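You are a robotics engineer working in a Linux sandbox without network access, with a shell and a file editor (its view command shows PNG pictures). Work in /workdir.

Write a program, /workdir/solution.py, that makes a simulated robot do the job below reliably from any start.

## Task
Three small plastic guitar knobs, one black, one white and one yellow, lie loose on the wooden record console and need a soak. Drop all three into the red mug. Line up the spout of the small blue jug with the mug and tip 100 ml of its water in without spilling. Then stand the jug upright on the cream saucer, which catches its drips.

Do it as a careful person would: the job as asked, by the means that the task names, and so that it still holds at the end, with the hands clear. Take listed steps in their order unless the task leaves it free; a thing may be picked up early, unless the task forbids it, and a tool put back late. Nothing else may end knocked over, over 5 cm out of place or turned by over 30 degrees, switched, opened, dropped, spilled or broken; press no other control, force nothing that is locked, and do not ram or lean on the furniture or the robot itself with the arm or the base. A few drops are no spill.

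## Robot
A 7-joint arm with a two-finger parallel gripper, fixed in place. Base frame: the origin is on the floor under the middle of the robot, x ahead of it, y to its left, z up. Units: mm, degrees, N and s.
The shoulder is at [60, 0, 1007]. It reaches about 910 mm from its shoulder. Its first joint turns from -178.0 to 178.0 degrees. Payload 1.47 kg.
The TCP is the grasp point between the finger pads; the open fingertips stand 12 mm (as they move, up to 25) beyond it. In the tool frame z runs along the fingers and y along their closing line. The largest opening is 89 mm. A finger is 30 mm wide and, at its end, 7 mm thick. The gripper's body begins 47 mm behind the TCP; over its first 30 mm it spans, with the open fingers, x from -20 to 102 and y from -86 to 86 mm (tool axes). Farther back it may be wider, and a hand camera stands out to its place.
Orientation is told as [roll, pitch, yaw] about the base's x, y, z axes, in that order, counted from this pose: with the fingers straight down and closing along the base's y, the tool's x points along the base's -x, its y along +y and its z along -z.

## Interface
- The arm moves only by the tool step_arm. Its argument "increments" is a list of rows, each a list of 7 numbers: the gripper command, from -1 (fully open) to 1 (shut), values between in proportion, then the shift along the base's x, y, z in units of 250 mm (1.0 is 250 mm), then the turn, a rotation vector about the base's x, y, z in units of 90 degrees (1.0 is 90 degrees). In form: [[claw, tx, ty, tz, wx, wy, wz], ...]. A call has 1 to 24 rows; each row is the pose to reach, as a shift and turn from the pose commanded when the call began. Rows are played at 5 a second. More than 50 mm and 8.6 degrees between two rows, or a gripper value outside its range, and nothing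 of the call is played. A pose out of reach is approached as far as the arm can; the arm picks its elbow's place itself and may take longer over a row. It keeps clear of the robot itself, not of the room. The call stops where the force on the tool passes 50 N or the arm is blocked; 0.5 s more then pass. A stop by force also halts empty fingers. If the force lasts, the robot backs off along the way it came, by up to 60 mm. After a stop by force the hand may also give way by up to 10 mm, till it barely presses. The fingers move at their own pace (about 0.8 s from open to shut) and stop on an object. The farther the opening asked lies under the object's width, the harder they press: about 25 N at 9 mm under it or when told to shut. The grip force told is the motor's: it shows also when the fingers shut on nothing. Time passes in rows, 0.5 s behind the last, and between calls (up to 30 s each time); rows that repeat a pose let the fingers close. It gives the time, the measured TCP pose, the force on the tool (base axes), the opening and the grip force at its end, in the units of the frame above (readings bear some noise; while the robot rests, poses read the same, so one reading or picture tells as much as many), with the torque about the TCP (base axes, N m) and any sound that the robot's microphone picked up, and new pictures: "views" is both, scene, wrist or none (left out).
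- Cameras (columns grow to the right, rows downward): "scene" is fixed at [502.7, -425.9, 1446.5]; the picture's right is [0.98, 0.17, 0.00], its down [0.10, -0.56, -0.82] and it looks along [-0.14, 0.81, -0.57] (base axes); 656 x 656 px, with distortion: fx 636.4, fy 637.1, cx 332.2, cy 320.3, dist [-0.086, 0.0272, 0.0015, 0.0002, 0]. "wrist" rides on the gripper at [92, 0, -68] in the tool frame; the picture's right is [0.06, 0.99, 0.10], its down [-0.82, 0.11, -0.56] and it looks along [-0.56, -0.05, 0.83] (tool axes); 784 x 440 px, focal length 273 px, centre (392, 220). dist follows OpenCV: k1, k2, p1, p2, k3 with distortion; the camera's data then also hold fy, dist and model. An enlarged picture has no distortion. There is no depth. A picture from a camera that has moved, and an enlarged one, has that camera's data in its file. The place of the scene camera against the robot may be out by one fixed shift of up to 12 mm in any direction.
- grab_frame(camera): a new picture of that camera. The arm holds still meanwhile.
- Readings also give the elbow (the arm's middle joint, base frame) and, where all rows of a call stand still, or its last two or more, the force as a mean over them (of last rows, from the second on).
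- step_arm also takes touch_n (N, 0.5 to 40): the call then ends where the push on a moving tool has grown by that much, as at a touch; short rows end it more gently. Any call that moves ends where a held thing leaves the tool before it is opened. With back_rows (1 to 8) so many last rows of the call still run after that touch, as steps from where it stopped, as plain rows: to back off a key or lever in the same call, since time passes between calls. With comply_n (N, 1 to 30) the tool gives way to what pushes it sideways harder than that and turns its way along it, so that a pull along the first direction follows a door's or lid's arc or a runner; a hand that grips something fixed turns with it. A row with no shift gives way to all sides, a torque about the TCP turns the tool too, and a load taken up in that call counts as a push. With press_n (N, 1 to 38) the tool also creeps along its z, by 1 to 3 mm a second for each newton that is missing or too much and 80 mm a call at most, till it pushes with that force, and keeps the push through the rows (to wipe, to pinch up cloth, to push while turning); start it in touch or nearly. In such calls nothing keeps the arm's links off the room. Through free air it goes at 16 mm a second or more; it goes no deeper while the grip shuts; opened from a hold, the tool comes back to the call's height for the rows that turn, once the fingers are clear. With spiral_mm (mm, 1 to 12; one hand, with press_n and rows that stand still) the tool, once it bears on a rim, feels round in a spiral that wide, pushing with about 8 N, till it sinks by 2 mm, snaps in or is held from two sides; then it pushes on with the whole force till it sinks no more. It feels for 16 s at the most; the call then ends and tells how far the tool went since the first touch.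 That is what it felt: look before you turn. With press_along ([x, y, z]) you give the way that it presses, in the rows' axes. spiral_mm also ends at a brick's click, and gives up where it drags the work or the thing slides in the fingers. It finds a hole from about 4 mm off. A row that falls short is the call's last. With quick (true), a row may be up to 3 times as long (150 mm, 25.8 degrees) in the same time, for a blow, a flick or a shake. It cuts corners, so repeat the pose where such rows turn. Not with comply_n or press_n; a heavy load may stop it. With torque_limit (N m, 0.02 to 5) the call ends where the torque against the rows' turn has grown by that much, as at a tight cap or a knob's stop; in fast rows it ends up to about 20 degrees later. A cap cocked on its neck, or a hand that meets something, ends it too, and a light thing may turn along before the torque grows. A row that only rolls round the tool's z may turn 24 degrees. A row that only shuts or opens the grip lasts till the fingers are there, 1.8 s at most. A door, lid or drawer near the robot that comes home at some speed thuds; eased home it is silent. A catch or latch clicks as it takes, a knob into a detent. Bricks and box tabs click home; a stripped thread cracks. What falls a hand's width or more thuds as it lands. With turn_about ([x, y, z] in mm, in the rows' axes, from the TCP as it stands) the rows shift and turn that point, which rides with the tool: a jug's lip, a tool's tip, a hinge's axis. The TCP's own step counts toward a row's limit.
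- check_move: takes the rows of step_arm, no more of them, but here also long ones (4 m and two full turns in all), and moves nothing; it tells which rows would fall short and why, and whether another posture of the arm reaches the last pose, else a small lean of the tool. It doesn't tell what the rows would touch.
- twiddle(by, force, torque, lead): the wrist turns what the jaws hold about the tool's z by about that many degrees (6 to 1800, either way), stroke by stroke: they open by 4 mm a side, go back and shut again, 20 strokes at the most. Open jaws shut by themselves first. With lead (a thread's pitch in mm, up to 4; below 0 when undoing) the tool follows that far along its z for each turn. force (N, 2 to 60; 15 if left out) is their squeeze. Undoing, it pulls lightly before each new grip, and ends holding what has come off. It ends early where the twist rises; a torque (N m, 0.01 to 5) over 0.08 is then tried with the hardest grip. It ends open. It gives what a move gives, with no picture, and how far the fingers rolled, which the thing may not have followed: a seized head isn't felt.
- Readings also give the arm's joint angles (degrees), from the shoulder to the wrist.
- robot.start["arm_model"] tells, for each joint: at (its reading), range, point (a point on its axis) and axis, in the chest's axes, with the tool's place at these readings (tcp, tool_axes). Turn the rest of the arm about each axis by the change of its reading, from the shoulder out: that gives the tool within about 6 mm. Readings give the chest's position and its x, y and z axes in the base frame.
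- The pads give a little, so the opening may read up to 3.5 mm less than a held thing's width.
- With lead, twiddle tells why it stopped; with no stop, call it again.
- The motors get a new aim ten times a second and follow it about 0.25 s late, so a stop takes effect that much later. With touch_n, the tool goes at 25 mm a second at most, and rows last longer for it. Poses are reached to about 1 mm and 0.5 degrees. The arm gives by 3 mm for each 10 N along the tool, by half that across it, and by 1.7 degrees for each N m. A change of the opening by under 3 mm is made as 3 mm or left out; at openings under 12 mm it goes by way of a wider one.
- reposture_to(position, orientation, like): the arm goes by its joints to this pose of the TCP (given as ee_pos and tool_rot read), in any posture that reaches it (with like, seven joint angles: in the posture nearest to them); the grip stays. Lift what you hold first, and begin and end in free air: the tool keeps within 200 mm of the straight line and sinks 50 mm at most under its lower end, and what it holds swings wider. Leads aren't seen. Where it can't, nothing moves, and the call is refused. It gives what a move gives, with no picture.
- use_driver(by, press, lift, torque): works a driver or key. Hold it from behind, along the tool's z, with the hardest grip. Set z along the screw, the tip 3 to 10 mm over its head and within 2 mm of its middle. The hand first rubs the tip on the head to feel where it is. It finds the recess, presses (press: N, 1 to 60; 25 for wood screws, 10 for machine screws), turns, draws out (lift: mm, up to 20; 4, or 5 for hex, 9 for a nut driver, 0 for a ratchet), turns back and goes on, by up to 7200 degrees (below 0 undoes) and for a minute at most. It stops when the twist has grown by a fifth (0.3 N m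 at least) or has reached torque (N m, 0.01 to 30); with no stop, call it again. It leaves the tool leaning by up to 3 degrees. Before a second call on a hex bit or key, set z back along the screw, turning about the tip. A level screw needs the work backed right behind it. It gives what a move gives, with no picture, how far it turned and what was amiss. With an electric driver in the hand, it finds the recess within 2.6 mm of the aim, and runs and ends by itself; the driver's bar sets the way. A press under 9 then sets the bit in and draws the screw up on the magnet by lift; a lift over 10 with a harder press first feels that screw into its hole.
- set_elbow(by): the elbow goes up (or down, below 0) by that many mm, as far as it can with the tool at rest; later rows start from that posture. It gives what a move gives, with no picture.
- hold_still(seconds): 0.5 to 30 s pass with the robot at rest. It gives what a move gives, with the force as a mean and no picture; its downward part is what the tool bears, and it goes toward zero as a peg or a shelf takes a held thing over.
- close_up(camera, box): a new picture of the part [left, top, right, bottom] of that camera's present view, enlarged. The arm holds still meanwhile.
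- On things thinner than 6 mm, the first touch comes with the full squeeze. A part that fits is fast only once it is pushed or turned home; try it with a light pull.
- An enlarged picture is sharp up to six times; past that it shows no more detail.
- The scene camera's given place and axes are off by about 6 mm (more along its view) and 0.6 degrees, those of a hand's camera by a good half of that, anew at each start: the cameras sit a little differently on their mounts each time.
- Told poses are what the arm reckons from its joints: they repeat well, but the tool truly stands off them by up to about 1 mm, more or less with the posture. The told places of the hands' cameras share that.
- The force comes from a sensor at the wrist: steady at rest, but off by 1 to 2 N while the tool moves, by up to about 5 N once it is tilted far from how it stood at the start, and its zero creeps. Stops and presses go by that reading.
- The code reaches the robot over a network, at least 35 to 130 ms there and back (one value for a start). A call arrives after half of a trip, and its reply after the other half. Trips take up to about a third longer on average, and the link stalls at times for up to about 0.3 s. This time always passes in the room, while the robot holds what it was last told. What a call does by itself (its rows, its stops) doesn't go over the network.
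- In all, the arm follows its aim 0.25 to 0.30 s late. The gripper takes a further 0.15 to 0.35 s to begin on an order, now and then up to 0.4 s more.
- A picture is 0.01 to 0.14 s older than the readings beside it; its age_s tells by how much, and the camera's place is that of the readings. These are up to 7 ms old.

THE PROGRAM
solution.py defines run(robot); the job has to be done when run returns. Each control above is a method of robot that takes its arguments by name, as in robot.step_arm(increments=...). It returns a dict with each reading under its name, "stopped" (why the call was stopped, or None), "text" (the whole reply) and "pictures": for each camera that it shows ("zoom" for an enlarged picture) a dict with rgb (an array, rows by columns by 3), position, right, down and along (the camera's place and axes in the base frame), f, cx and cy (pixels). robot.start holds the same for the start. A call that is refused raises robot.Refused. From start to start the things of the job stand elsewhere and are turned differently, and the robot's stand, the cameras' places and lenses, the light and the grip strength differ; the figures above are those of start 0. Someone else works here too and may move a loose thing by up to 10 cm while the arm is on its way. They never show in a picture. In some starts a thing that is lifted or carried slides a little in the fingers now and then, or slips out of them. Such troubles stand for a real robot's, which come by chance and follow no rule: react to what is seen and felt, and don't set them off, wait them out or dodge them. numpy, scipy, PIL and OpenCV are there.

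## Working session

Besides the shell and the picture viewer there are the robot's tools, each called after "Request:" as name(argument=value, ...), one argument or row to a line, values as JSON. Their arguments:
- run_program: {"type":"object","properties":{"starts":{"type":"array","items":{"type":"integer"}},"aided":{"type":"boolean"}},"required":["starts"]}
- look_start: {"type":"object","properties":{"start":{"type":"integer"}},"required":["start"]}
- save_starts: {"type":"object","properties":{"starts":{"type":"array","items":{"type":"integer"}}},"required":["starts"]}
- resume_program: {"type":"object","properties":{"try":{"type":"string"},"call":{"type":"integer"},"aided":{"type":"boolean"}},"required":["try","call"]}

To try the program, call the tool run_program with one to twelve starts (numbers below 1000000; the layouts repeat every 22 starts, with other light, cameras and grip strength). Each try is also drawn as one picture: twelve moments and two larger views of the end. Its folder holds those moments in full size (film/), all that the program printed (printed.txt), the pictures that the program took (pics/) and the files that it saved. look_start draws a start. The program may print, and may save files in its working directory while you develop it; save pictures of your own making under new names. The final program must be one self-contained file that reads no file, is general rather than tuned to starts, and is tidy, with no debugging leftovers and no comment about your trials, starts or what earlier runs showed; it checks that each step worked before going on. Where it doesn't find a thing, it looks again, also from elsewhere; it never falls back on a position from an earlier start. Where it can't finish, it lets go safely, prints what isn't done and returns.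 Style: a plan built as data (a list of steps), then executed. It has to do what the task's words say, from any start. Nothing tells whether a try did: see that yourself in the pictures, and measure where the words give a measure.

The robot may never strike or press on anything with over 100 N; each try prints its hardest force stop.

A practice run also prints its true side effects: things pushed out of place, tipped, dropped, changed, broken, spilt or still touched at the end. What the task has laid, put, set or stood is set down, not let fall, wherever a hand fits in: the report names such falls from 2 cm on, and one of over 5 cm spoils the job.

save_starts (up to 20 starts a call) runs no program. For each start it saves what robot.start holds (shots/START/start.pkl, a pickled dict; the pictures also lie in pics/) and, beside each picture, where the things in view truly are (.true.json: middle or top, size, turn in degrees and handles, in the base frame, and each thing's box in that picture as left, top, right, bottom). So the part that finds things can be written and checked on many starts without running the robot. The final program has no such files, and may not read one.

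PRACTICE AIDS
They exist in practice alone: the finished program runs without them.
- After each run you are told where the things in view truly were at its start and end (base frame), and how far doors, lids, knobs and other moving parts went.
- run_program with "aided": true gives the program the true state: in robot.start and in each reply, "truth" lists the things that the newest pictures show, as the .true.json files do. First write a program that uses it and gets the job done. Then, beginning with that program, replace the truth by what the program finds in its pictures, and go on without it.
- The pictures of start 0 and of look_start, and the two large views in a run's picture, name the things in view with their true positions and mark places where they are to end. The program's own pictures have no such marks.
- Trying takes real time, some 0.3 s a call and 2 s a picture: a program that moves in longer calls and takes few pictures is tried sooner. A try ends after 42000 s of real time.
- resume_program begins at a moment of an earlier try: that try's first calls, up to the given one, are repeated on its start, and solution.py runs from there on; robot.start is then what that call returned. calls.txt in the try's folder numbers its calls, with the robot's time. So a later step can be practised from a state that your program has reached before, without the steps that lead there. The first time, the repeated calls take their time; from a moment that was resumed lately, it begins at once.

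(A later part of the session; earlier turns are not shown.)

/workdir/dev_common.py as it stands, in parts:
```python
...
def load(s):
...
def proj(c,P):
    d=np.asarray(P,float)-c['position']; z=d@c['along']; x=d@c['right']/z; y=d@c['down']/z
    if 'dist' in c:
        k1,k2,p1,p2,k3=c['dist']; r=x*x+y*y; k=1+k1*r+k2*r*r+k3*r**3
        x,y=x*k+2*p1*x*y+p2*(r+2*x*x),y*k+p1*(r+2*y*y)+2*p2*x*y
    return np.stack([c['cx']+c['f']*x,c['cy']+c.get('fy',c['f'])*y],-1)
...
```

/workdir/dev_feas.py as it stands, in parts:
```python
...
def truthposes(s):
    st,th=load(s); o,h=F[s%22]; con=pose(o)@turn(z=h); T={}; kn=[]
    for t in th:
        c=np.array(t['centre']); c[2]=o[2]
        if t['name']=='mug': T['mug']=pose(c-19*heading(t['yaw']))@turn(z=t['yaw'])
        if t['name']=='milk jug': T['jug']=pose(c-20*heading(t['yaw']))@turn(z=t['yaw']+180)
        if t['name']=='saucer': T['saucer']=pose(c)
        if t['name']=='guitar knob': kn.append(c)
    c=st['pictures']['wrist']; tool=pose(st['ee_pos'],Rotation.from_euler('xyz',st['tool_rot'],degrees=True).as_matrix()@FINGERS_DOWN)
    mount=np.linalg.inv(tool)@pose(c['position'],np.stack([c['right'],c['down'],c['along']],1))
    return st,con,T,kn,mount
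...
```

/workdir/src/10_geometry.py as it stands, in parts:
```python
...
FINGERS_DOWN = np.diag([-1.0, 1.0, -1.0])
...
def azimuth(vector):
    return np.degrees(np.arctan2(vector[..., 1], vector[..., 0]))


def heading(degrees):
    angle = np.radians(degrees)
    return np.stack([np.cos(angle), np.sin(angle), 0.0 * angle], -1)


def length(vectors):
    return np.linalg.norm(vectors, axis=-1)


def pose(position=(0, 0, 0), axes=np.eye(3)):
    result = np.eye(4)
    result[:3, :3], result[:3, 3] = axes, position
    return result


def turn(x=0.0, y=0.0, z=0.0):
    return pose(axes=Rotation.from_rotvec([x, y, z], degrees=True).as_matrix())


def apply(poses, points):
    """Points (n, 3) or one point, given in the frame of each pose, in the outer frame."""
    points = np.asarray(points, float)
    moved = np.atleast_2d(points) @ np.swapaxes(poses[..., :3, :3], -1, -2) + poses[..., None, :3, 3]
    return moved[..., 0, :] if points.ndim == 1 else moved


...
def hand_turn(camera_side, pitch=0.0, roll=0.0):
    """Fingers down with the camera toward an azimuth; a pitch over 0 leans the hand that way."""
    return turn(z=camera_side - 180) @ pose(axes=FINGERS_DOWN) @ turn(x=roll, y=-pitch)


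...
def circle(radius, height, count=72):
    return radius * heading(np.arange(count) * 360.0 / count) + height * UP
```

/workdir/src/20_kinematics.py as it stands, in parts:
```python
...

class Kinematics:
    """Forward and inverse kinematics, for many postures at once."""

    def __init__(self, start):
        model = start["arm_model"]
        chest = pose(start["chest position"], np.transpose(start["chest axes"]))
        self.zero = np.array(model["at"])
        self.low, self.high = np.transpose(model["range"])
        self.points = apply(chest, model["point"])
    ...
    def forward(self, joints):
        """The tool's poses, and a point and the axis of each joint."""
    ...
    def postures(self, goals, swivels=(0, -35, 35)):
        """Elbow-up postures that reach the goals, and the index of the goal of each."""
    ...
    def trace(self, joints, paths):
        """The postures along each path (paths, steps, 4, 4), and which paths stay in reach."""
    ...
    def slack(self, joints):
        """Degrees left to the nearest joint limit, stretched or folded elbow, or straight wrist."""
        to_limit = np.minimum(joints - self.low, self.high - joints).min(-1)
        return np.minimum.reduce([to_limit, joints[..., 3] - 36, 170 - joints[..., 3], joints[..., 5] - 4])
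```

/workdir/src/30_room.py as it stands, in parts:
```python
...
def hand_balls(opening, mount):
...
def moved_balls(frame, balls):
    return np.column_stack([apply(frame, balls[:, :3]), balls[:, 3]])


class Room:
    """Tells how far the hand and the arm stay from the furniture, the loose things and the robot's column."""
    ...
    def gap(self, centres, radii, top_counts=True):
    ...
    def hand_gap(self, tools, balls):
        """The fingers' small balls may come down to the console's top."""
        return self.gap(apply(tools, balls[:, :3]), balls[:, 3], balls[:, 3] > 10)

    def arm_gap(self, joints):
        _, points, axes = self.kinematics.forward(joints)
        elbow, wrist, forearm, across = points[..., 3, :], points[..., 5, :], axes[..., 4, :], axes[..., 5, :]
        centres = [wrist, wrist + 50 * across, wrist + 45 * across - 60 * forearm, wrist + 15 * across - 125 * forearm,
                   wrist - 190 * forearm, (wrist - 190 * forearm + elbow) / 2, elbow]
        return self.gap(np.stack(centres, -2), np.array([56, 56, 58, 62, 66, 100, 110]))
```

View /workdir/v/m.jpg

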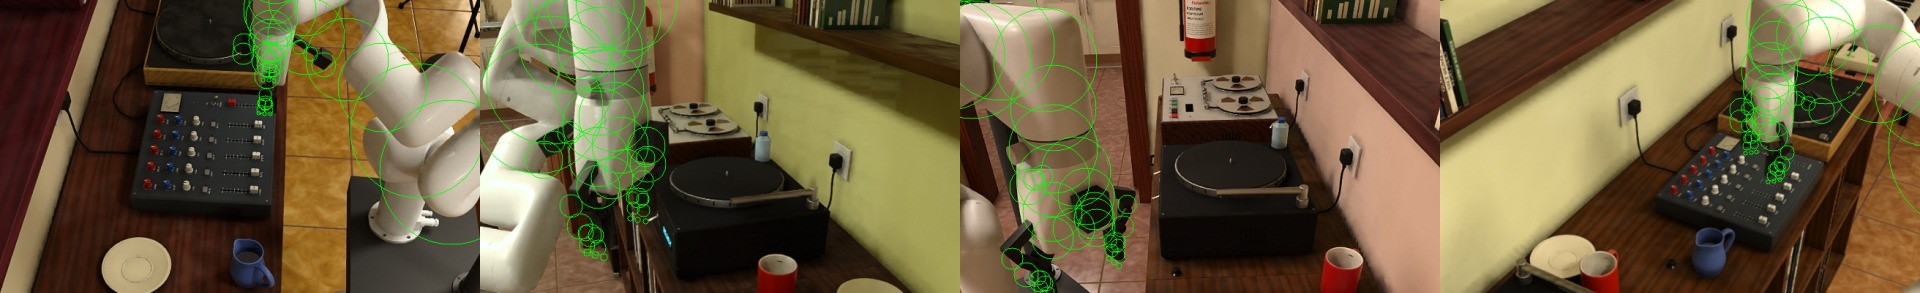

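```bash
cd /workdir; cat > dev_feas2.py <<'E'
from dev_feas import *
for flip in (0,1):
  for s in (2,3,5,7,10,11,12,13,14,16,18,20,21):
    st,con,T,kn,mount=truthposes(s); k=Kinematics(st); out=[]
    for L in ((-5,0,5,10,15,20,25) if not flip else (-30,-20,-10,0,10,15,20,30)):
        grip=pose((np.interp(L,[-30,0,20,45,75],[-62,-61,-64,-67,-71]),0,np.interp(L,[-30,0,20,45,75],[88,76,78,79,69])))@(hand_turn(180,L) if flip else hand_turn(0,-L))
        hb=hand_balls(13,mount); both=np.vstack([hb,moved_balls(np.linalg.inv(grip),JUG_BALLS)])
        def count(paths,room,balls):
            ok=room.hand_gap(paths,balls).min(1)>6; paths=paths[ok]
            if not len(paths): return 0
            q,i=k.postures(paths[:,0],(0,-35,35,-70,70))
            if not len(q): return 0
            H,fine=k.trace(q,paths[i]); fine&=(k.slack(H).min(1)>2)&(room.arm_gap(H).min(1)>6)
            return len(set(i[fine]))
        g=T['jug']@grip
        a=count(np.array([[g,pose((0,0,40))@g,pose((0,0,100))@g]]),Room(k,con,[('mug',T['mug'])]),hb)
        room=Room(k,con,[('mug',T['mug']),('saucer',T['saucer'])])
        def pp(az,th,h): return pose(T['mug'][:3,3])@turn(z=az)@pose((-12,0,95+max(h,min(60,27/np.tan(np.radians(th))+14))))@turn(y=th)@pose((-38,0,-99))@grip
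        b=max(count(np.array([[pp(az,th,h) for th in range(35,86,5)] for az in range(0,360,10)]),room,both) for h in (0,36))
        c=count(np.array([[T['saucer']@turn(z=az)@pose((0,0,z))@grip for z in (40,25,5)] for az in range(0,360,10)]),Room(k,con,[('mug',T['mug'])]),hb)
        out.append(f'{L}:{a}/{b:2d}/{c:2d}')
    print(f'{s:2d}',*out)
E
time python3 dev_feas2.py
```

```text
 2 -5:1/ 8/ 7 0:1/ 9/12 5:1/ 9/13 10:1/ 9/14 15:1/ 9/14 20:1/ 9/14 25:1/ 9/14
 3 -5:1/ 1/19 0:1/ 0/19 5:1/ 0/18 10:1/ 0/17 15:1/ 0/17 20:1/ 0/17 25:1/ 0/17
 5 -5:1/ 8/ 0 0:1/12/ 0 5:1/15/ 0 10:1/15/ 4 15:1/16/ 7 20:1/16/ 9 25:1/16/10
 7 -5:1/ 5/36 0:1/ 8/36 5:1/ 9/30 10:1/10/26 15:1/ 8/24 20:1/ 8/22 25:1/ 7/22
10 -5:1/11/ 0 0:1/14/ 0 5:1/15/ 0 10:1/16/ 7 15:1/16/ 9 20:1/12/11 25:1/ 6/11
11 -5:1/ 2/34 0:1/ 2/26 5:1/ 1/23 10:1/ 0/22 15:1/ 0/20 20:1/ 0/20 25:1/ 0/20
12 -5:1/ 2/12 0:1/ 5/14 5:1/ 4/15 10:1/ 4/16 15:1/ 4/16 20:1/ 3/16 25:1/ 3/16
13 -5:1/ 5/36 0:1/ 8/36 5:1/ 8/36 10:1/ 9/35 15:1/ 6/29 20:1/ 3/25 25:1/ 2/25
14 -5:1/ 4/12 0:1/ 8/14 5:1/ 8/15 10:1/ 3/15 15:1/ 0/16 20:1/ 0/16 25:1/ 0/16
16 -5:1/ 7/28 0:1/ 9/24 5:1/10/22 10:1/11/20 15:1/ 4/20 20:1/ 1/20 25:0/ 1/18
18 -5:1/ 3/35 0:1/ 9/26 5:1/10/23 10:1/10/22 15:1/10/21 20:1/10/20 25:1/10/19
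20 -5:1/ 9/ 0 0:1/12/ 0 5:1/14/ 5 10:1/15/ 9 15:1/ 1/11 20:1/ 0/11 25:1/ 0/12
21 -5:1/ 5/ 0 0:1/10/ 6 5:1/11/10 10:1/12/12 15:1/12/12 20:1/11/13 25:1/ 9/14
 2 -30:1/ 4/ 3 -20:1/ 4/ 0 -10:1/ 5/ 0 0:1/ 9/11 10:1/ 9/11 15:1/ 9/11 20:1/ 9/10 30:0/ 0/ 9
 3 -30:1/ 5/19 -20:1/ 5/21 -10:1/ 3/21 0:1/ 0/19 10:1/ 0/17 15:1/ 0/17 20:1/ 0/16 30:1/ 0/11
 5 -30:1/ 2/ 0 -20:1/ 4/ 0 -10:1/ 5/ 0 0:1/12/ 0 10:1/15/ 4 15:1/16/ 7 20:1/16/ 9 30:0/16/11
 7 -30:1/ 2/36 -20:1/ 2/36 -10:1/ 3/36 0:1/ 8/36 10:1/10/26 15:1/11/24 20:1/11/20 30:1/ 6/13
10 -30:1/ 9/ 0 -20:1/ 9/ 0 -10:1/10/ 0 0:1/14/ 0 10:1/15/ 7 15:1/15/ 9 20:1/12/ 8 30:0/ 3/ 7
11 -30:1/ 1/24 -20:1/ 1/31 -10:1/ 2/29 0:1/ 1/26 10:1/ 0/22 15:1/ 0/20 20:1/ 0/19 30:1/ 0/14
12 -30:1/ 1/ 4 -20:1/ 1/ 0 -10:1/ 1/ 0 0:1/ 4/14 10:1/ 6/16 15:1/ 9/16 20:1/ 9/14 30:1/ 0/12
13 -30:1/ 4/36 -20:1/ 4/36 -10:1/ 5/36 0:1/ 8/36 10:1/ 8/35 15:1/ 6/29 20:1/ 3/25 30:1/ 0/16
14 -30:1/ 2/15 -20:1/ 2/ 4 -10:1/ 2/ 0 0:1/ 8/14 10:1/ 3/15 15:1/ 0/16 20:1/ 0/14 30:0/ 0/10
16 -30:1/ 5/24 -20:1/ 4/29 -10:1/ 4/28 0:0/ 9/24 10:0/11/20 15:1/ 3/20 20:1/ 1/20 30:0/ 0/14
18 -30:1/ 1/25 -20:1/ 1/36 -10:1/ 2/34 0:1/ 9/26 10:1/10/22 15:1/10/21 20:1/10/20 30:1/ 3/17
20 -30:1/ 9/ 0 -20:1/ 9/ 0 -10:1/ 7/ 0 0:1/ 6/ 0 10:1/ 9/ 9 15:1/ 1/11 20:1/ 0/11 30:0/ 0/ 8
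21 -30:1/ 1/ 0 -20:1/ 3/ 0 -10:1/ 4/ 0 0:1/10/ 6 10:1/11/12 15:1/11/12 20:1/11/13 30:1/ 6/13
real	0m15.163s
user	0m15.293s
sys	0m0.064s
```

```bash
cd /workdir
cat > dev_col.py <<'E'
from dev_feas import *
img=np.full((620,1500,3),255,np.uint8)
col=dict(jug=(255,0,0),mug=(0,0,255),saucer=(0,200,200),wood=(0,70,140),panel=(150,150,0),washer=(0,0,0),rk=(255,0,255),bk=(255,200,0),knob=(0,200,0),wall=(180,180,180))
for s in range(40):
    st,con,T,kn,mount=truthposes(s)
    for j,cn in enumerate(('scene','wrist')):
        c=st['pictures'][cn]; im=cv2.GaussianBlur(c['rgb'].astype(np.float32),(0,0),0.8)
        S=[('jug',apply(T['jug'],[(0,0,z) for z in (10,20,30)])),('mug',apply(T['mug'],[(0,0,z) for z in (5,10,20)])),('saucer',apply(T['saucer'],circle(45,12,8))),
           ('wood',apply(con,circle(130,0,30)+(150,250,0))),('panel',apply(con,[(x,27,55) for x in range(0,250,20)])),('washer',apply(con,[(x,475,130) for x in range(-20,70,10)])),
           ('rk',apply(con,[(240,-52*i,68) for i in range(3)])),('bk',apply(con,[(196,-52*i,68) for i in range(3)])),('wall',apply(con,[(475,y,150) for y in (100,300,500)]))]
        L=[]
        for n,P in S:
            if n in('rk','bk'): continue
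            uv=proj(c,P).round().astype(int); ok=(uv>=0).all(1)&(uv[:,0]<im.shape[1])&(uv[:,1]<im.shape[0])&((P-c['position'])@c['along']>0)
            if ok.mean()<.7: continue
            v=np.median(im[uv[ok,1],uv[ok,0]],0)+4; a,b=np.log(v[0]/v[1]),np.log(v[2]/v[1])
            cv2.circle(img,(int(750*j+200+a*200),int(250-b*300)),3,col[n],-1); L.append(f'{n}{(v-4).astype(int)}')
        if s%10==1: print(s,cn,*L)
for j in (0,1):
    for a in np.arange(-.5,2.6,.5): cv2.line(img,(int(750*j+200+a*200),0),(int(750*j+200+a*200),620),(200,200,200)); cv2.putText(img,str(a),(int(750*j+200+a*200),610),0,.4,0)
for b in np.arange(-1,.9,.25): cv2.line(img,(0,int(250-b*300)),(1500,int(250-b*300)),(200,200,200)); cv2.putText(img,str(b),(0,int(250-b*300)),0,.4,0)
for i,(n,c) in enumerate(col.items()): cv2.putText(img,n,(600,20+15*i),0,.5,c)
cv2.imwrite('v/m.png',img)
E
python3 dev_col.py
```

```text
1 scene jug[53 57 83] mug[88  8  5] saucer[154 126  91] wood[47 23 12] panel[39 37 34] washer[16 14 12]
1 wrist jug[56 68 97] mug[121   8   4] saucer[162 145  98] wood[57 30 14] panel[41 41 37] washer[16 15 13] wall[160 126 104]
11 scene jug[35 39 61] mug[99  4  3] saucer[173 142  98] wood[57 28 13] panel[53 52 50] washer[28 23 19]
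11 wrist jug[ 70  81 104] mug[125  14  18] saucer[162 143 102] wood[58 31 17] panel[45 44 40]
21 scene jug[36 46 68] mug[18 17 12] saucer[197 178 131] wood[59 30 18] panel[18 16 14] washer[18 15 12]
21 wrist jug[ 98 114 149] mug[114  10   0] saucer[212 198 144] wood[70 36 20] panel[41 40 37] washer[21 19 18] wall[210 183 151]
31 scene jug[38 42 58] mug[71  3  1] saucer[220 202 150] wood[64 31 16] panel[52 52 46] washer[32 28 23]
31 wrist jug[50 40 35] mug[114  11   7] saucer[229 197 158] wood[74 32 21] panel[52 48 47]
```

View /workdir/v/m.png

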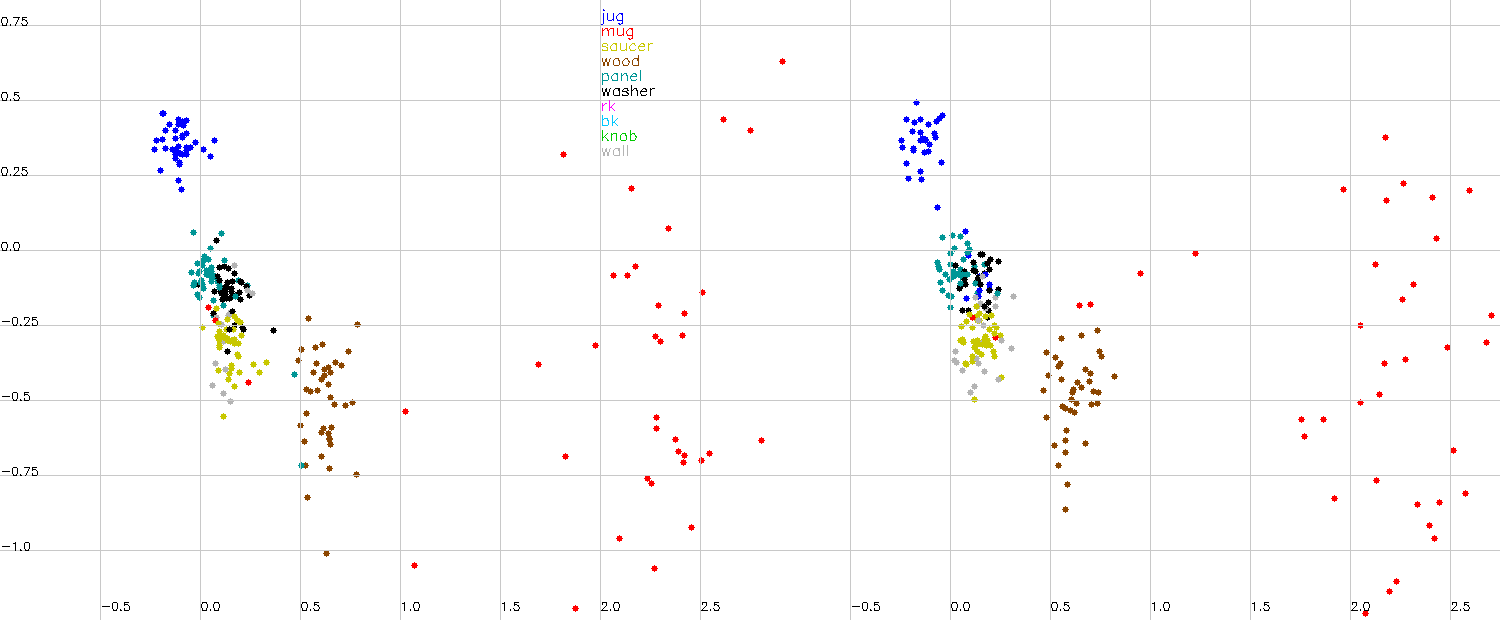

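```bash
cd /workdir; cat > src/40_views.py <<'E'


# ---------------------------------------------------------------- pictures

def ramp(values, zero, one):
    return np.clip((values - zero) / (one - zero), 0, 1)


# How much each pixel looks like a material, from the logarithms of red, green and blue.
LOOKS = {
    "blue": lambda r, g, b: ramp(b - r, -0.05, 0.3),
    "red": lambda r, g, b: ramp(r - g, 1.0, 1.5),
    "wood": lambda r, g, b: ramp(r - g, 0.24, 0.44) * ramp(r - g, 1.4, 1.1) * ramp(g, 4.6, 4.2),
    "black": lambda r, g, b: ramp(r - g, 0.42, 0.2) * ramp(g, 4.5, 4.1) * ramp(b - r, 0.35, 0.2),
    "white": lambda r, g, b: ramp(g, 4.0, 4.8) * ramp(b - g, -0.95, -0.7) * ramp(b - r, 0.2, 0.05),
    "yellow": lambda r, g, b: ramp(g - b, 0.9, 1.5) * ramp(r - g, 0.75, 0.55) * ramp(g, 3.5, 4.0),
    "light": lambda r, g, b: np.exp(g) / 160,
}


class Camera:
    """Holds how a camera truly stands against its told place: a shift and a turn in its own axes."""

    def __init__(self, name, doubt_mm, doubt_degrees):
        self.name, self.error = name, np.zeros(6)
        self.doubt = np.repeat([doubt_mm, doubt_degrees], 3)


def small_move(values):
    return pose(values[:3]) @ turn(*values[3:])


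class View:
    """One picture with its camera's data. The robot's own parts, given as balls, are masked out."""

    def __init__(self, data, camera, balls):
        self.camera = camera
        axes = np.stack([data["right"], data["down"], data["along"]], 1)
        self.told = pose(data["position"], Rotation.from_matrix(axes).as_matrix())
        self.focal = np.array([data["f"], data.get("fy", data["f"])])
        self.middle = np.array([data["cx"], data["cy"]]) - 0.5
        self.distortion = data.get("dist")
        self.rgb = cv2.GaussianBlur(np.asarray(data["rgb"], np.float32), (0, 0), 0.8)
        self.size = np.array(self.rgb.shape[1::-1])
        self.maps = {"free": self.free_of(balls)}

    @property
    def frame(self):
        return self.told @ small_move(self.camera.error)

    @property
    def eye(self):
        return self.frame[:3, 3]

    def free_of(self, balls):
        pixels = np.stack(np.meshgrid(*(np.arange(1.5, n, 4) for n in self.size)), -1)
        rays = np.dstack([(pixels - self.middle) / self.focal, np.ones(pixels.shape[:2])])
        centres = apply(np.linalg.inv(self.frame), balls[:, :3])
        along = rays / length(rays)[..., None] @ centres.T
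        hit = (along > 0) & (length(centres) ** 2 - along ** 2 < balls[:, 3] ** 2) & (length(centres) > balls[:, 3])
        return cv2.resize(np.float32(~hit.any(-1)), tuple(self.size))

    def project(self, points):
        local = (points - self.eye) @ self.frame[:3, :3]
        x, y = (local[..., i] / np.maximum(local[..., 2], 1.0) for i in (0, 1))
        if self.distortion is not None:
            k1, k2, p1, p2, k3 = self.distortion
            x, y = np.clip(x, -2, 2), np.clip(y, -2, 2)
            r = np.minimum(x * x + y * y, 1.2)
            radial = 1 + r * (k1 + r * (k2 + r * k3))
            x, y = (x * radial + 2 * p1 * x * y + p2 * (r + 2 * x * x),
                    y * radial + 2 * p2 * x * y + p1 * (r + 2 * y * y))
        return np.stack([x, y], -1) * self.focal + self.middle

    def scale(self, points):
        """Pixels for each mm at these points."""
        return self.focal[0] / np.maximum((points - self.eye) @ self.frame[:3, 2], 1.0)

    def read(self, look, pixels):
        """A look at these pixels; 0 outside the picture."""
        if look not in self.maps:
            self.maps[look] = np.float32(LOOKS[look](*np.moveaxis(np.log(self.rgb + 4), 2, 0)))
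        return ndimage.map_coordinates(self.maps[look], [pixels[..., 1], pixels[..., 0]], order=1)


def match(pattern, frames, views, hidden=None):
    """How well the views show a pattern, a list of (look, weight, points), at each of the frames."""
    score = np.zeros(len(frames))
    for look, weight, points in pattern:
        points = apply(frames, points)
        total, seen = np.zeros((2,) + points.shape[:2])
        for view in views:
            pixels = view.project(points)
            free = view.read("free", pixels)
            if hidden:
                free = free * ~hidden(view.eye, points)
            total += free * (view.read(look, pixels) - 0.5)
            seen += free
        score += weight * 2 * (total / (seen + 0.3)).mean(1)
    return score


def grid(*spans):
    return np.array(list(itertools.product(*(np.atleast_1d(span) for span in spans))), float)


def frames_at(points, yaws=(0.0,)):
    frames = np.tile([turn(z=yaw) for yaw in yaws], (len(points), 1, 1))
    frames[:, :3, 3] = np.repeat(points, len(yaws), axis=0)
    return frames


def best_match(pattern, frames, views, hidden=None):
    score = match(pattern, frames, views, hidden)
    return frames[score.argmax()], score.max()


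# ---------------------------------------------------------------- finding the console

USUAL_TABLE_HEIGHT = 760.0
MIXER_ROWS = -52.0 * np.arange(5)
CONSOLE_AREAS = [
    ("wood", 1.5, grid(np.linspace(-45, 440, 7), np.linspace(75, 420, 5), 0)),
    ("black", 1.0, grid([-15, 60, 120, 215, 262], [25, -25, -130, -235], 55)),
    ("black", 0.7, grid([-15, 70, 180, 300], [480, 520, 680], 130)),
    ("wood", 0.5, grid([330, 430], [20, -60, -250], 0)),
]
CONSOLE_DETAILS = [
    ("red", 0.5, grid(240, MIXER_ROWS, 67)),
    ("blue", 0.5, grid(196, MIXER_ROWS, 67)),
    ("white", 0.3, grid([0, 152], MIXER_ROWS, 67)),
    ("black", 0.5, grid(np.linspace(-20, 260, 8), [30, 36], 55)),
    ("black", 0.5, grid(np.linspace(-25, 90, 6), [465, 471], 130)),
]
CONSOLE_FOUND = 2.2


def settle_console(console, views):
    """Moves the console's frame in ever finer steps to where it fits the views best."""
    pivot, score = pose((170, 0, 0)), 0.0
    for step in (12, 7, 4, 2):
        span = step * np.arange(-3, 4)
        trials = console @ pivot @ frames_at(grid(span, span, 0), span / 5) @ np.linalg.inv(pivot)
        console, score = best_match(CONSOLE_AREAS + CONSOLE_DETAILS, trials, views)
    return console, score


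def find_console(views, shoulder):
    """The console's frame, tried for every way that the robot could stand before it, and its score."""
    stands = grid(np.arange(-560, -220, 35), np.arange(-200, 700, 35), -USUAL_TABLE_HEIGHT)
    frames = pose(shoulder * (1, 1, 0)) @ np.linalg.inv(frames_at(stands, np.arange(0, 360, 6)))
    best = np.argsort(-match(CONSOLE_AREAS, frames, views))[:10]
    return max((settle_console(frame, views) for frame in frames[best]), key=lambda found: found[1])
E
python3 - <<'E'
s=open('/workdir/src/30_room.py').read()
i=s.index("    def arm_gap")
s=s[:i]+'''    def arm_gap(self, joints):
        return self.gap(self.kinematics.arm_balls(joints), ARM_RADII)
'''
open('/workdir/src/30_room.py','w').write(s)
s=open('/workdir/src/20_kinematics.py').read()
s=s.replace('''class Kinematics:''','''ARM_RADII = np.array([56, 56, 58, 62, 66, 100, 110])


class Kinematics:''')
s+='''
    def arm_balls(self, joints):
        """The middles of balls, with ARM_RADII, that cover the arm from the wrist to the elbow."""
        _, points, axes = self.forward(joints)
        elbow, wrist, forearm, across = points[..., 3, :], points[..., 5, :], axes[..., 4, :], axes[..., 5, :]
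        return np.stack([wrist, wrist + 50 * across, wrist + 45 * across - 60 * forearm,
                         wrist + 15 * across - 125 * forearm, wrist - 190 * forearm,
                         (wrist - 190 * forearm + elbow) / 2, elbow], -2)
'''
open('/workdir/src/20_kinematics.py','w').write(s)
E
cat > dev.py <<'E'
from dev_common import *
import sys,time,mont
for f in sorted(glob.glob('/workdir/src/*.py')): exec(compile(open(f).read(),f,'exec'))
np.set_printoptions(precision=1,suppress=True,linewidth=200)
F=frames()
def told_tool(st): return pose(st['ee_pos'],Rotation.from_euler('xyz',st['tool_rot'],degrees=True).as_matrix()@FINGERS_DOWN)
def truthposes(s):
    st,th=load(s if os.path.exists(f'/workdir/shots/{s}') else s%22); o,h=F[s%22]; con=pose(o)@turn(z=h); T={}; kn=[]
    for t in th:
        c=np.array(t['centre']); c[2]=o[2]
        if t['name']=='mug': T['mug']=pose(c-19*heading(t['yaw']))@turn(z=t['yaw'])
        if t['name']=='milk jug': T['jug']=pose(c-20*heading(t['yaw']))@turn(z=t['yaw']+180)
        if t['name']=='saucer': T['saucer']=pose(c)
        if t['name']=='guitar knob': kn.append(c)
    c=st['pictures']['wrist']
    mount=np.linalg.inv(told_tool(st))@pose(c['position'],np.stack([c['right'],c['down'],c['along']],1))
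    return st,con,T,kn,mount
def err(a,b):
    d=np.linalg.inv(b)@a; return np.r_[d[:3,3],azimuth(d[:3,0])]
E
cat > dev_con.py <<'E'
from dev import *
for s,px in ((7,(90,385)),(4,(105,312)),(1,(28,420)),(13,(640,400))):
    c=load(s)[0]['pictures']['scene']; r=least_squares(lambda p:proj(c,np.r_[p,740.])-px,[-50.,0]); print(r.x)
print(set(t.get('tilt') for s in range(40) for t in load(s)[1] if t['name']=='guitar knob'),set(tuple(t['size']) for s in range(40) for t in load(s)[1] if t['name'] in('mug','milk jug','saucer')))
for s in range(40):
    st,con,T,kn,mount=truthposes(s); k=Kinematics(st); q=np.array(st['joint angles'])
    balls=np.vstack([moved_balls(told_tool(st),hand_balls(88,mount)),np.column_stack([k.arm_balls(q),ARM_RADII])])
    V=[View(st['pictures'][c],Camera(c,1,1),balls) for c in ('scene','wrist')]
    t=time.time(); C,sc=find_console(V,k.shoulder); print(s,err(C@pose((150,250,0)),con@pose((150,250,0))),round(sc,1),round(time.time()-t,1),end=' | ' if s%3<2 else '\n')
E
python3 dev_con.py
```

```text
[-112.4  155.8]
[-118.9  181.4]
[-103.2  182.5]
[-104.6  166.8]
{0} {(150.0, 148.0, 20.0), (115.0, 75.0, 100.0), (116.0, 78.0, 95.0)}
0 [-1.8 -3.5  0.   1.3] 3.9 0.5 | 1 [ 1.4  4.   3.  -0.5] 3.9 0.5 | 2 [  3.8 -12.9   1.    1.7] 3.4 0.5
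3 [18.  -2.2  8.   0.1] 2.4 0.5 | 4 [-4.6  4.2 -7.   0.7] 3.5 0.5 | 5 [-4.3 -5.8 -9.   1.3] 2.9 0.5
6 [  8.8  -7.5 -10.   -2. ] 1.9 0.4 | 7 [-10.5  -0.6   0.    1.4] 3.0 0.5 | 8 [-16.8   6.6  -3.    0.9] 3.6 0.5
9 [-5.   5.7 -2.   1.3] 2.5 0.5 | 10 [ 2.5 -0.9 -4.   0. ] 3.4 0.4 | 11 [12.5  2.6 -5.  -1.5] 3.0 0.4
12 [-19.    0.2  -2.    2.5] 2.9 0.5 | 13 [-14.3  -1.5   4.    1. ] 4.1 0.5 | 14 [-7.2  6.9 -6.  -0.1] 4.0 0.5
15 [ 22.   -6.9 -10.   -1.4] 2.4 0.5 | 16 [-11.1  -0.3   2.    0.8] 3.9 0.5 | 17 [-12.    5.3   6.    0.6] 4.1 0.5
18 [-9.4  3.5 10.  -0. ] 3.6 0.6 | 19 [-7.4  4.6  0.  -0.1] 3.7 0.5 | 20 [-7.7  2.4 -1.   0.6] 3.6 0.5
21 [ -5.6 -10.2   1.   -0.7] 3.0 0.5 | 22 [-9.8  8.3  0.   0.5] 3.4 0.5 | 23 [-0.  10.7  3.   0.3] 4.1 0.6
24 [-11.4 -21.5   1.    0.5] 3.0 0.6 | 25 [-11.8   9.3   8.    0.9] 3.7 0.6 | 26 [-10.7  -4.   -7.    0.3] 3.8 0.6
27 [ 8.4 -6.4 -9.  -0.7] 3.5 0.6 | 28 [ -6.1  -5.8 -10.    0.6] 3.9 0.5 | 29 [-6.1  9.7  0.   0.4] 3.4 0.5
30 [ 2.9 -6.1 -3.   0.1] 3.8 0.5 | 31 [-13.4   1.4  -2.    2.3] 3.7 0.5 | 32 [ -0.2 -11.   -4.    0.6] 3.0 0.6
33 [-13.3  14.8  -5.    0.7] 3.4 0.5 | 34 [-13.2  -1.8  -2.    1.9] 3.7 0.5 | 35 [-10.2   2.9   4.    0.6] 2.4 0.5
36 [-4.3 -8.7 -6.   2.1] 3.3 0.6 | 37 [ 18.4  11.5 -10.   -0. ] 2.8 0.6 | 38 [-5.9 -4.8  2.   0.6] 4.0 0.5
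39 [ 1.7 -6.7  6.   0.4] 3.4 0.6 | 
```

```bash
cd /workdir && ls && wc -l src/*.py && cat src/00_head.py src/10_geometry.py src/20_kinematics.py
```

```text
dev.py
dev_boxes.py
dev_col.py
dev_common.py
dev_con.py
dev_feas.py
dev_feas2.py
dev_hand.py
dev_layout.py
dev_null.py
frames.pkl
lib0.py
mont.py
pics
runs
shots
solution.py
src
start0
v
   11 src/00_head.py
   77 src/10_geometry.py
   86 src/20_kinematics.py
   85 src/30_room.py
  153 src/40_views.py
  412 total
"""Drops three guitar knobs into the mug, pours 100 ml from the jug over them and stands the jug on the saucer.

Lengths are in mm, angles in degrees and volumes in ml. A pose is a 4 x 4 matrix.
"""
import itertools

import cv2
import numpy as np
from scipy import ndimage
from scipy.optimize import least_squares
from scipy.spatial.transform import Rotation


# ---------------------------------------------------------------- geometry

UP = np.array([0.0, 0.0, 1.0])
FINGERS_DOWN = np.diag([-1.0, 1.0, -1.0])


class Trouble(Exception):
    """A step can't be finished."""


def wrap(degrees):
    return (degrees + 180.0) % 360.0 - 180.0


def azimuth(vector):
    return np.degrees(np.arctan2(vector[..., 1], vector[..., 0]))


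def heading(degrees):
    angle = np.radians(degrees)
    return np.stack([np.cos(angle), np.sin(angle), 0.0 * angle], -1)


def length(vectors):
    return np.linalg.norm(vectors, axis=-1)


def pose(position=(0, 0, 0), axes=np.eye(3)):
    result = np.eye(4)
    result[:3, :3], result[:3, 3] = axes, position
    return result


def turn(x=0.0, y=0.0, z=0.0):
    return pose(axes=Rotation.from_rotvec([x, y, z], degrees=True).as_matrix())


def apply(poses, points):
    """Points (n, 3) or one point, given in the frame of each pose, in the outer frame."""
    points = np.asarray(points, float)
    moved = np.atleast_2d(points) @ np.swapaxes(poses[..., :3, :3], -1, -2) + poses[..., None, :3, 3]
    return moved[..., 0, :] if points.ndim == 1 else moved


def angle_between(first, second):
    trace = (first[..., :3, :3] * second[..., :3, :3]).sum((-1, -2))
    return np.degrees(np.arccos(np.clip((trace - 1) / 2, -1, 1)))


def hand_turn(camera_side, pitch=0.0, roll=0.0):
    """Fingers down with the camera toward an azimuth; a pitch over 0 leans the hand that way."""
    return turn(z=camera_side - 180) @ pose(axes=FINGERS_DOWN) @ turn(x=roll, y=-pitch)


def blend(first, second, count):
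    """Poses at even steps from just after the first to the second."""
    share = np.arange(1, count + 1)[:, None] / count
    twist = Rotation.from_matrix(second[:3, :3] @ first[:3, :3].T).as_rotvec()
    result = np.tile(np.eye(4), (count, 1, 1))
    result[:, :3, :3] = Rotation.from_rotvec(share * twist).as_matrix() @ first[:3, :3]
    result[:, :3, 3] = first[:3, 3] + share * (second[:3, 3] - first[:3, 3])
    return result


def densify(poses, mm, degrees):
    """The way from the first pose through the others, in steps no larger than given."""
    legs = []
    for first, second in zip(poses[:-1], poses[1:]):
        steps = max(length(second[:3, 3] - first[:3, 3]) / mm, angle_between(first, second) / degrees)
        legs.append(blend(first, second, max(1, int(np.ceil(steps - 1e-3)))))
    return np.concatenate(legs)


def circle(radius, height, count=72):
    return radius * heading(np.arange(count) * 360.0 / count) + height * UP


# ---------------------------------------------------------------- the arm's model

ARM_RADII = np.array([56, 56, 58, 62, 66, 100, 110])


class Kinematics:
    """Forward and inverse kinematics, for many postures at once."""

    def __init__(self, start):
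        model = start["arm_model"]
        chest = pose(start["chest position"], np.transpose(start["chest axes"]))
        self.zero = np.array(model["at"])
        self.low, self.high = np.transpose(model["range"])
        self.points = apply(chest, model["point"])
        axes = np.array(model["axis"]) @ chest[:3, :3].T
        self.axes = axes / length(axes)[:, None]
        self.skews = np.array([np.cross(np.eye(3), axis) for axis in self.axes])
        tool = chest @ pose(model["tcp"], np.transpose(model["tool_axes"]))
        self.tool = pose(tool[:3, 3], Rotation.from_matrix(tool[:3, :3]).as_matrix())
        self.shoulder = self.points[0]

    def forward(self, joints):
        """The tool's poses, and a point and the axis of each joint."""
        angles = np.radians(joints - self.zero)[..., None, None]
        spins = np.eye(3) + np.sin(angles) * self.skews + (1 - np.cos(angles)) * (self.skews @ self.skews)
        links = np.diff(np.vstack([self.points, self.tool[:3, 3]]), axis=0)
        points, axes = np.empty((2,) + joints.shape + (3,))
        spin, point = np.eye(3), self.shoulder
        for i in range(7):
            points[..., i, :], axes[..., i, :] = point, spin @ self.axes[i]
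            spin = spin @ spins[..., i, :, :]
            point = point + spin @ links[i]
        tools = np.tile(np.eye(4), joints.shape[:-1] + (1, 1))
        tools[..., :3, :3], tools[..., :3, 3] = spin @ self.tool[:3, :3], point
        return tools, points, axes

    def solve(self, joints, goals, rounds):
        """Reaches each goal with the least joint motion, as the arm itself does."""
        for step in range(rounds + 1):
            tools, points, axes = self.forward(joints)
            shift = (goals[..., :3, 3] - tools[:, :3, 3]) / 400
            twist = Rotation.from_matrix(goals[..., :3, :3] @ tools[:, :3, :3].swapaxes(1, 2)).as_rotvec()
            error = np.hstack([shift, twist])
            if step == rounds:
                return joints, length(error) < 0.005
            rates = np.concatenate([np.cross(axes, tools[:, None, :3, 3] - points) / 400, axes], 2)
            damping = (1e-4 + 0.05 * length(error) ** 2)[:, None, None] * np.eye(6)
            change = rates @ np.linalg.solve(rates.swapaxes(1, 2) @ rates + damping, error[..., None])
            joints = np.clip(joints + np.clip(np.degrees(change[..., 0]), -25, 25), self.low, self.high)

    def postures(self, goals, swivels=(0, -35, 35)):
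        """Elbow-up postures that reach the goals, and the index of the goal of each."""
        index = np.repeat(np.arange(len(goals)), len(swivels))
        swivel = np.tile(swivels, len(goals))
        goals = goals[index]
        facing = azimuth(apply(goals, (0, 0, -200)) - self.shoulder)
        joints = np.tile([0.0, 5.0, 0.0, 110.0, 0.0, 65.0, 0.0], (len(goals), 1))
        joints[:, 0], joints[:, 2] = facing - swivel, swivel
        joints[:, 6] = np.clip(wrap(facing - azimuth(goals[:, :3, 1]) - 90), -150, 150)
        joints, reached = self.solve(joints, goals, 16)
        return joints[reached], index[reached]

    def trace(self, joints, paths):
        """The postures along each path (paths, steps, 4, 4), and which paths stay in reach."""
        joints = np.broadcast_to(joints, (len(paths), 7))
        history, fine = [], np.ones(len(paths), bool)
        for step in range(paths.shape[1]):
            joints, reached = self.solve(joints, paths[:, step], 3)
            history.append(joints)
            fine &= reached
        return np.stack(history, 1), fine

    def slack(self, joints):
        """Degrees left to the nearest joint limit, stretched or folded elbow, or straight wrist."""
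        to_limit = np.minimum(joints - self.low, self.high - joints).min(-1)
        return np.minimum.reduce([to_limit, joints[..., 3] - 36, 170 - joints[..., 3], joints[..., 5] - 4])

    def arm_balls(self, joints):
        """The middles of balls, with ARM_RADII, that cover the arm from the wrist to the elbow."""
        _, points, axes = self.forward(joints)
        elbow, wrist, forearm, across = points[..., 3, :], points[..., 5, :], axes[..., 4, :], axes[..., 5, :]
        return np.stack([wrist, wrist + 50 * across, wrist + 45 * across - 60 * forearm,
                         wrist + 15 * across - 125 * forearm, wrist - 190 * forearm,
                         (wrist - 190 * forearm + elbow) / 2, elbow], -2)
```

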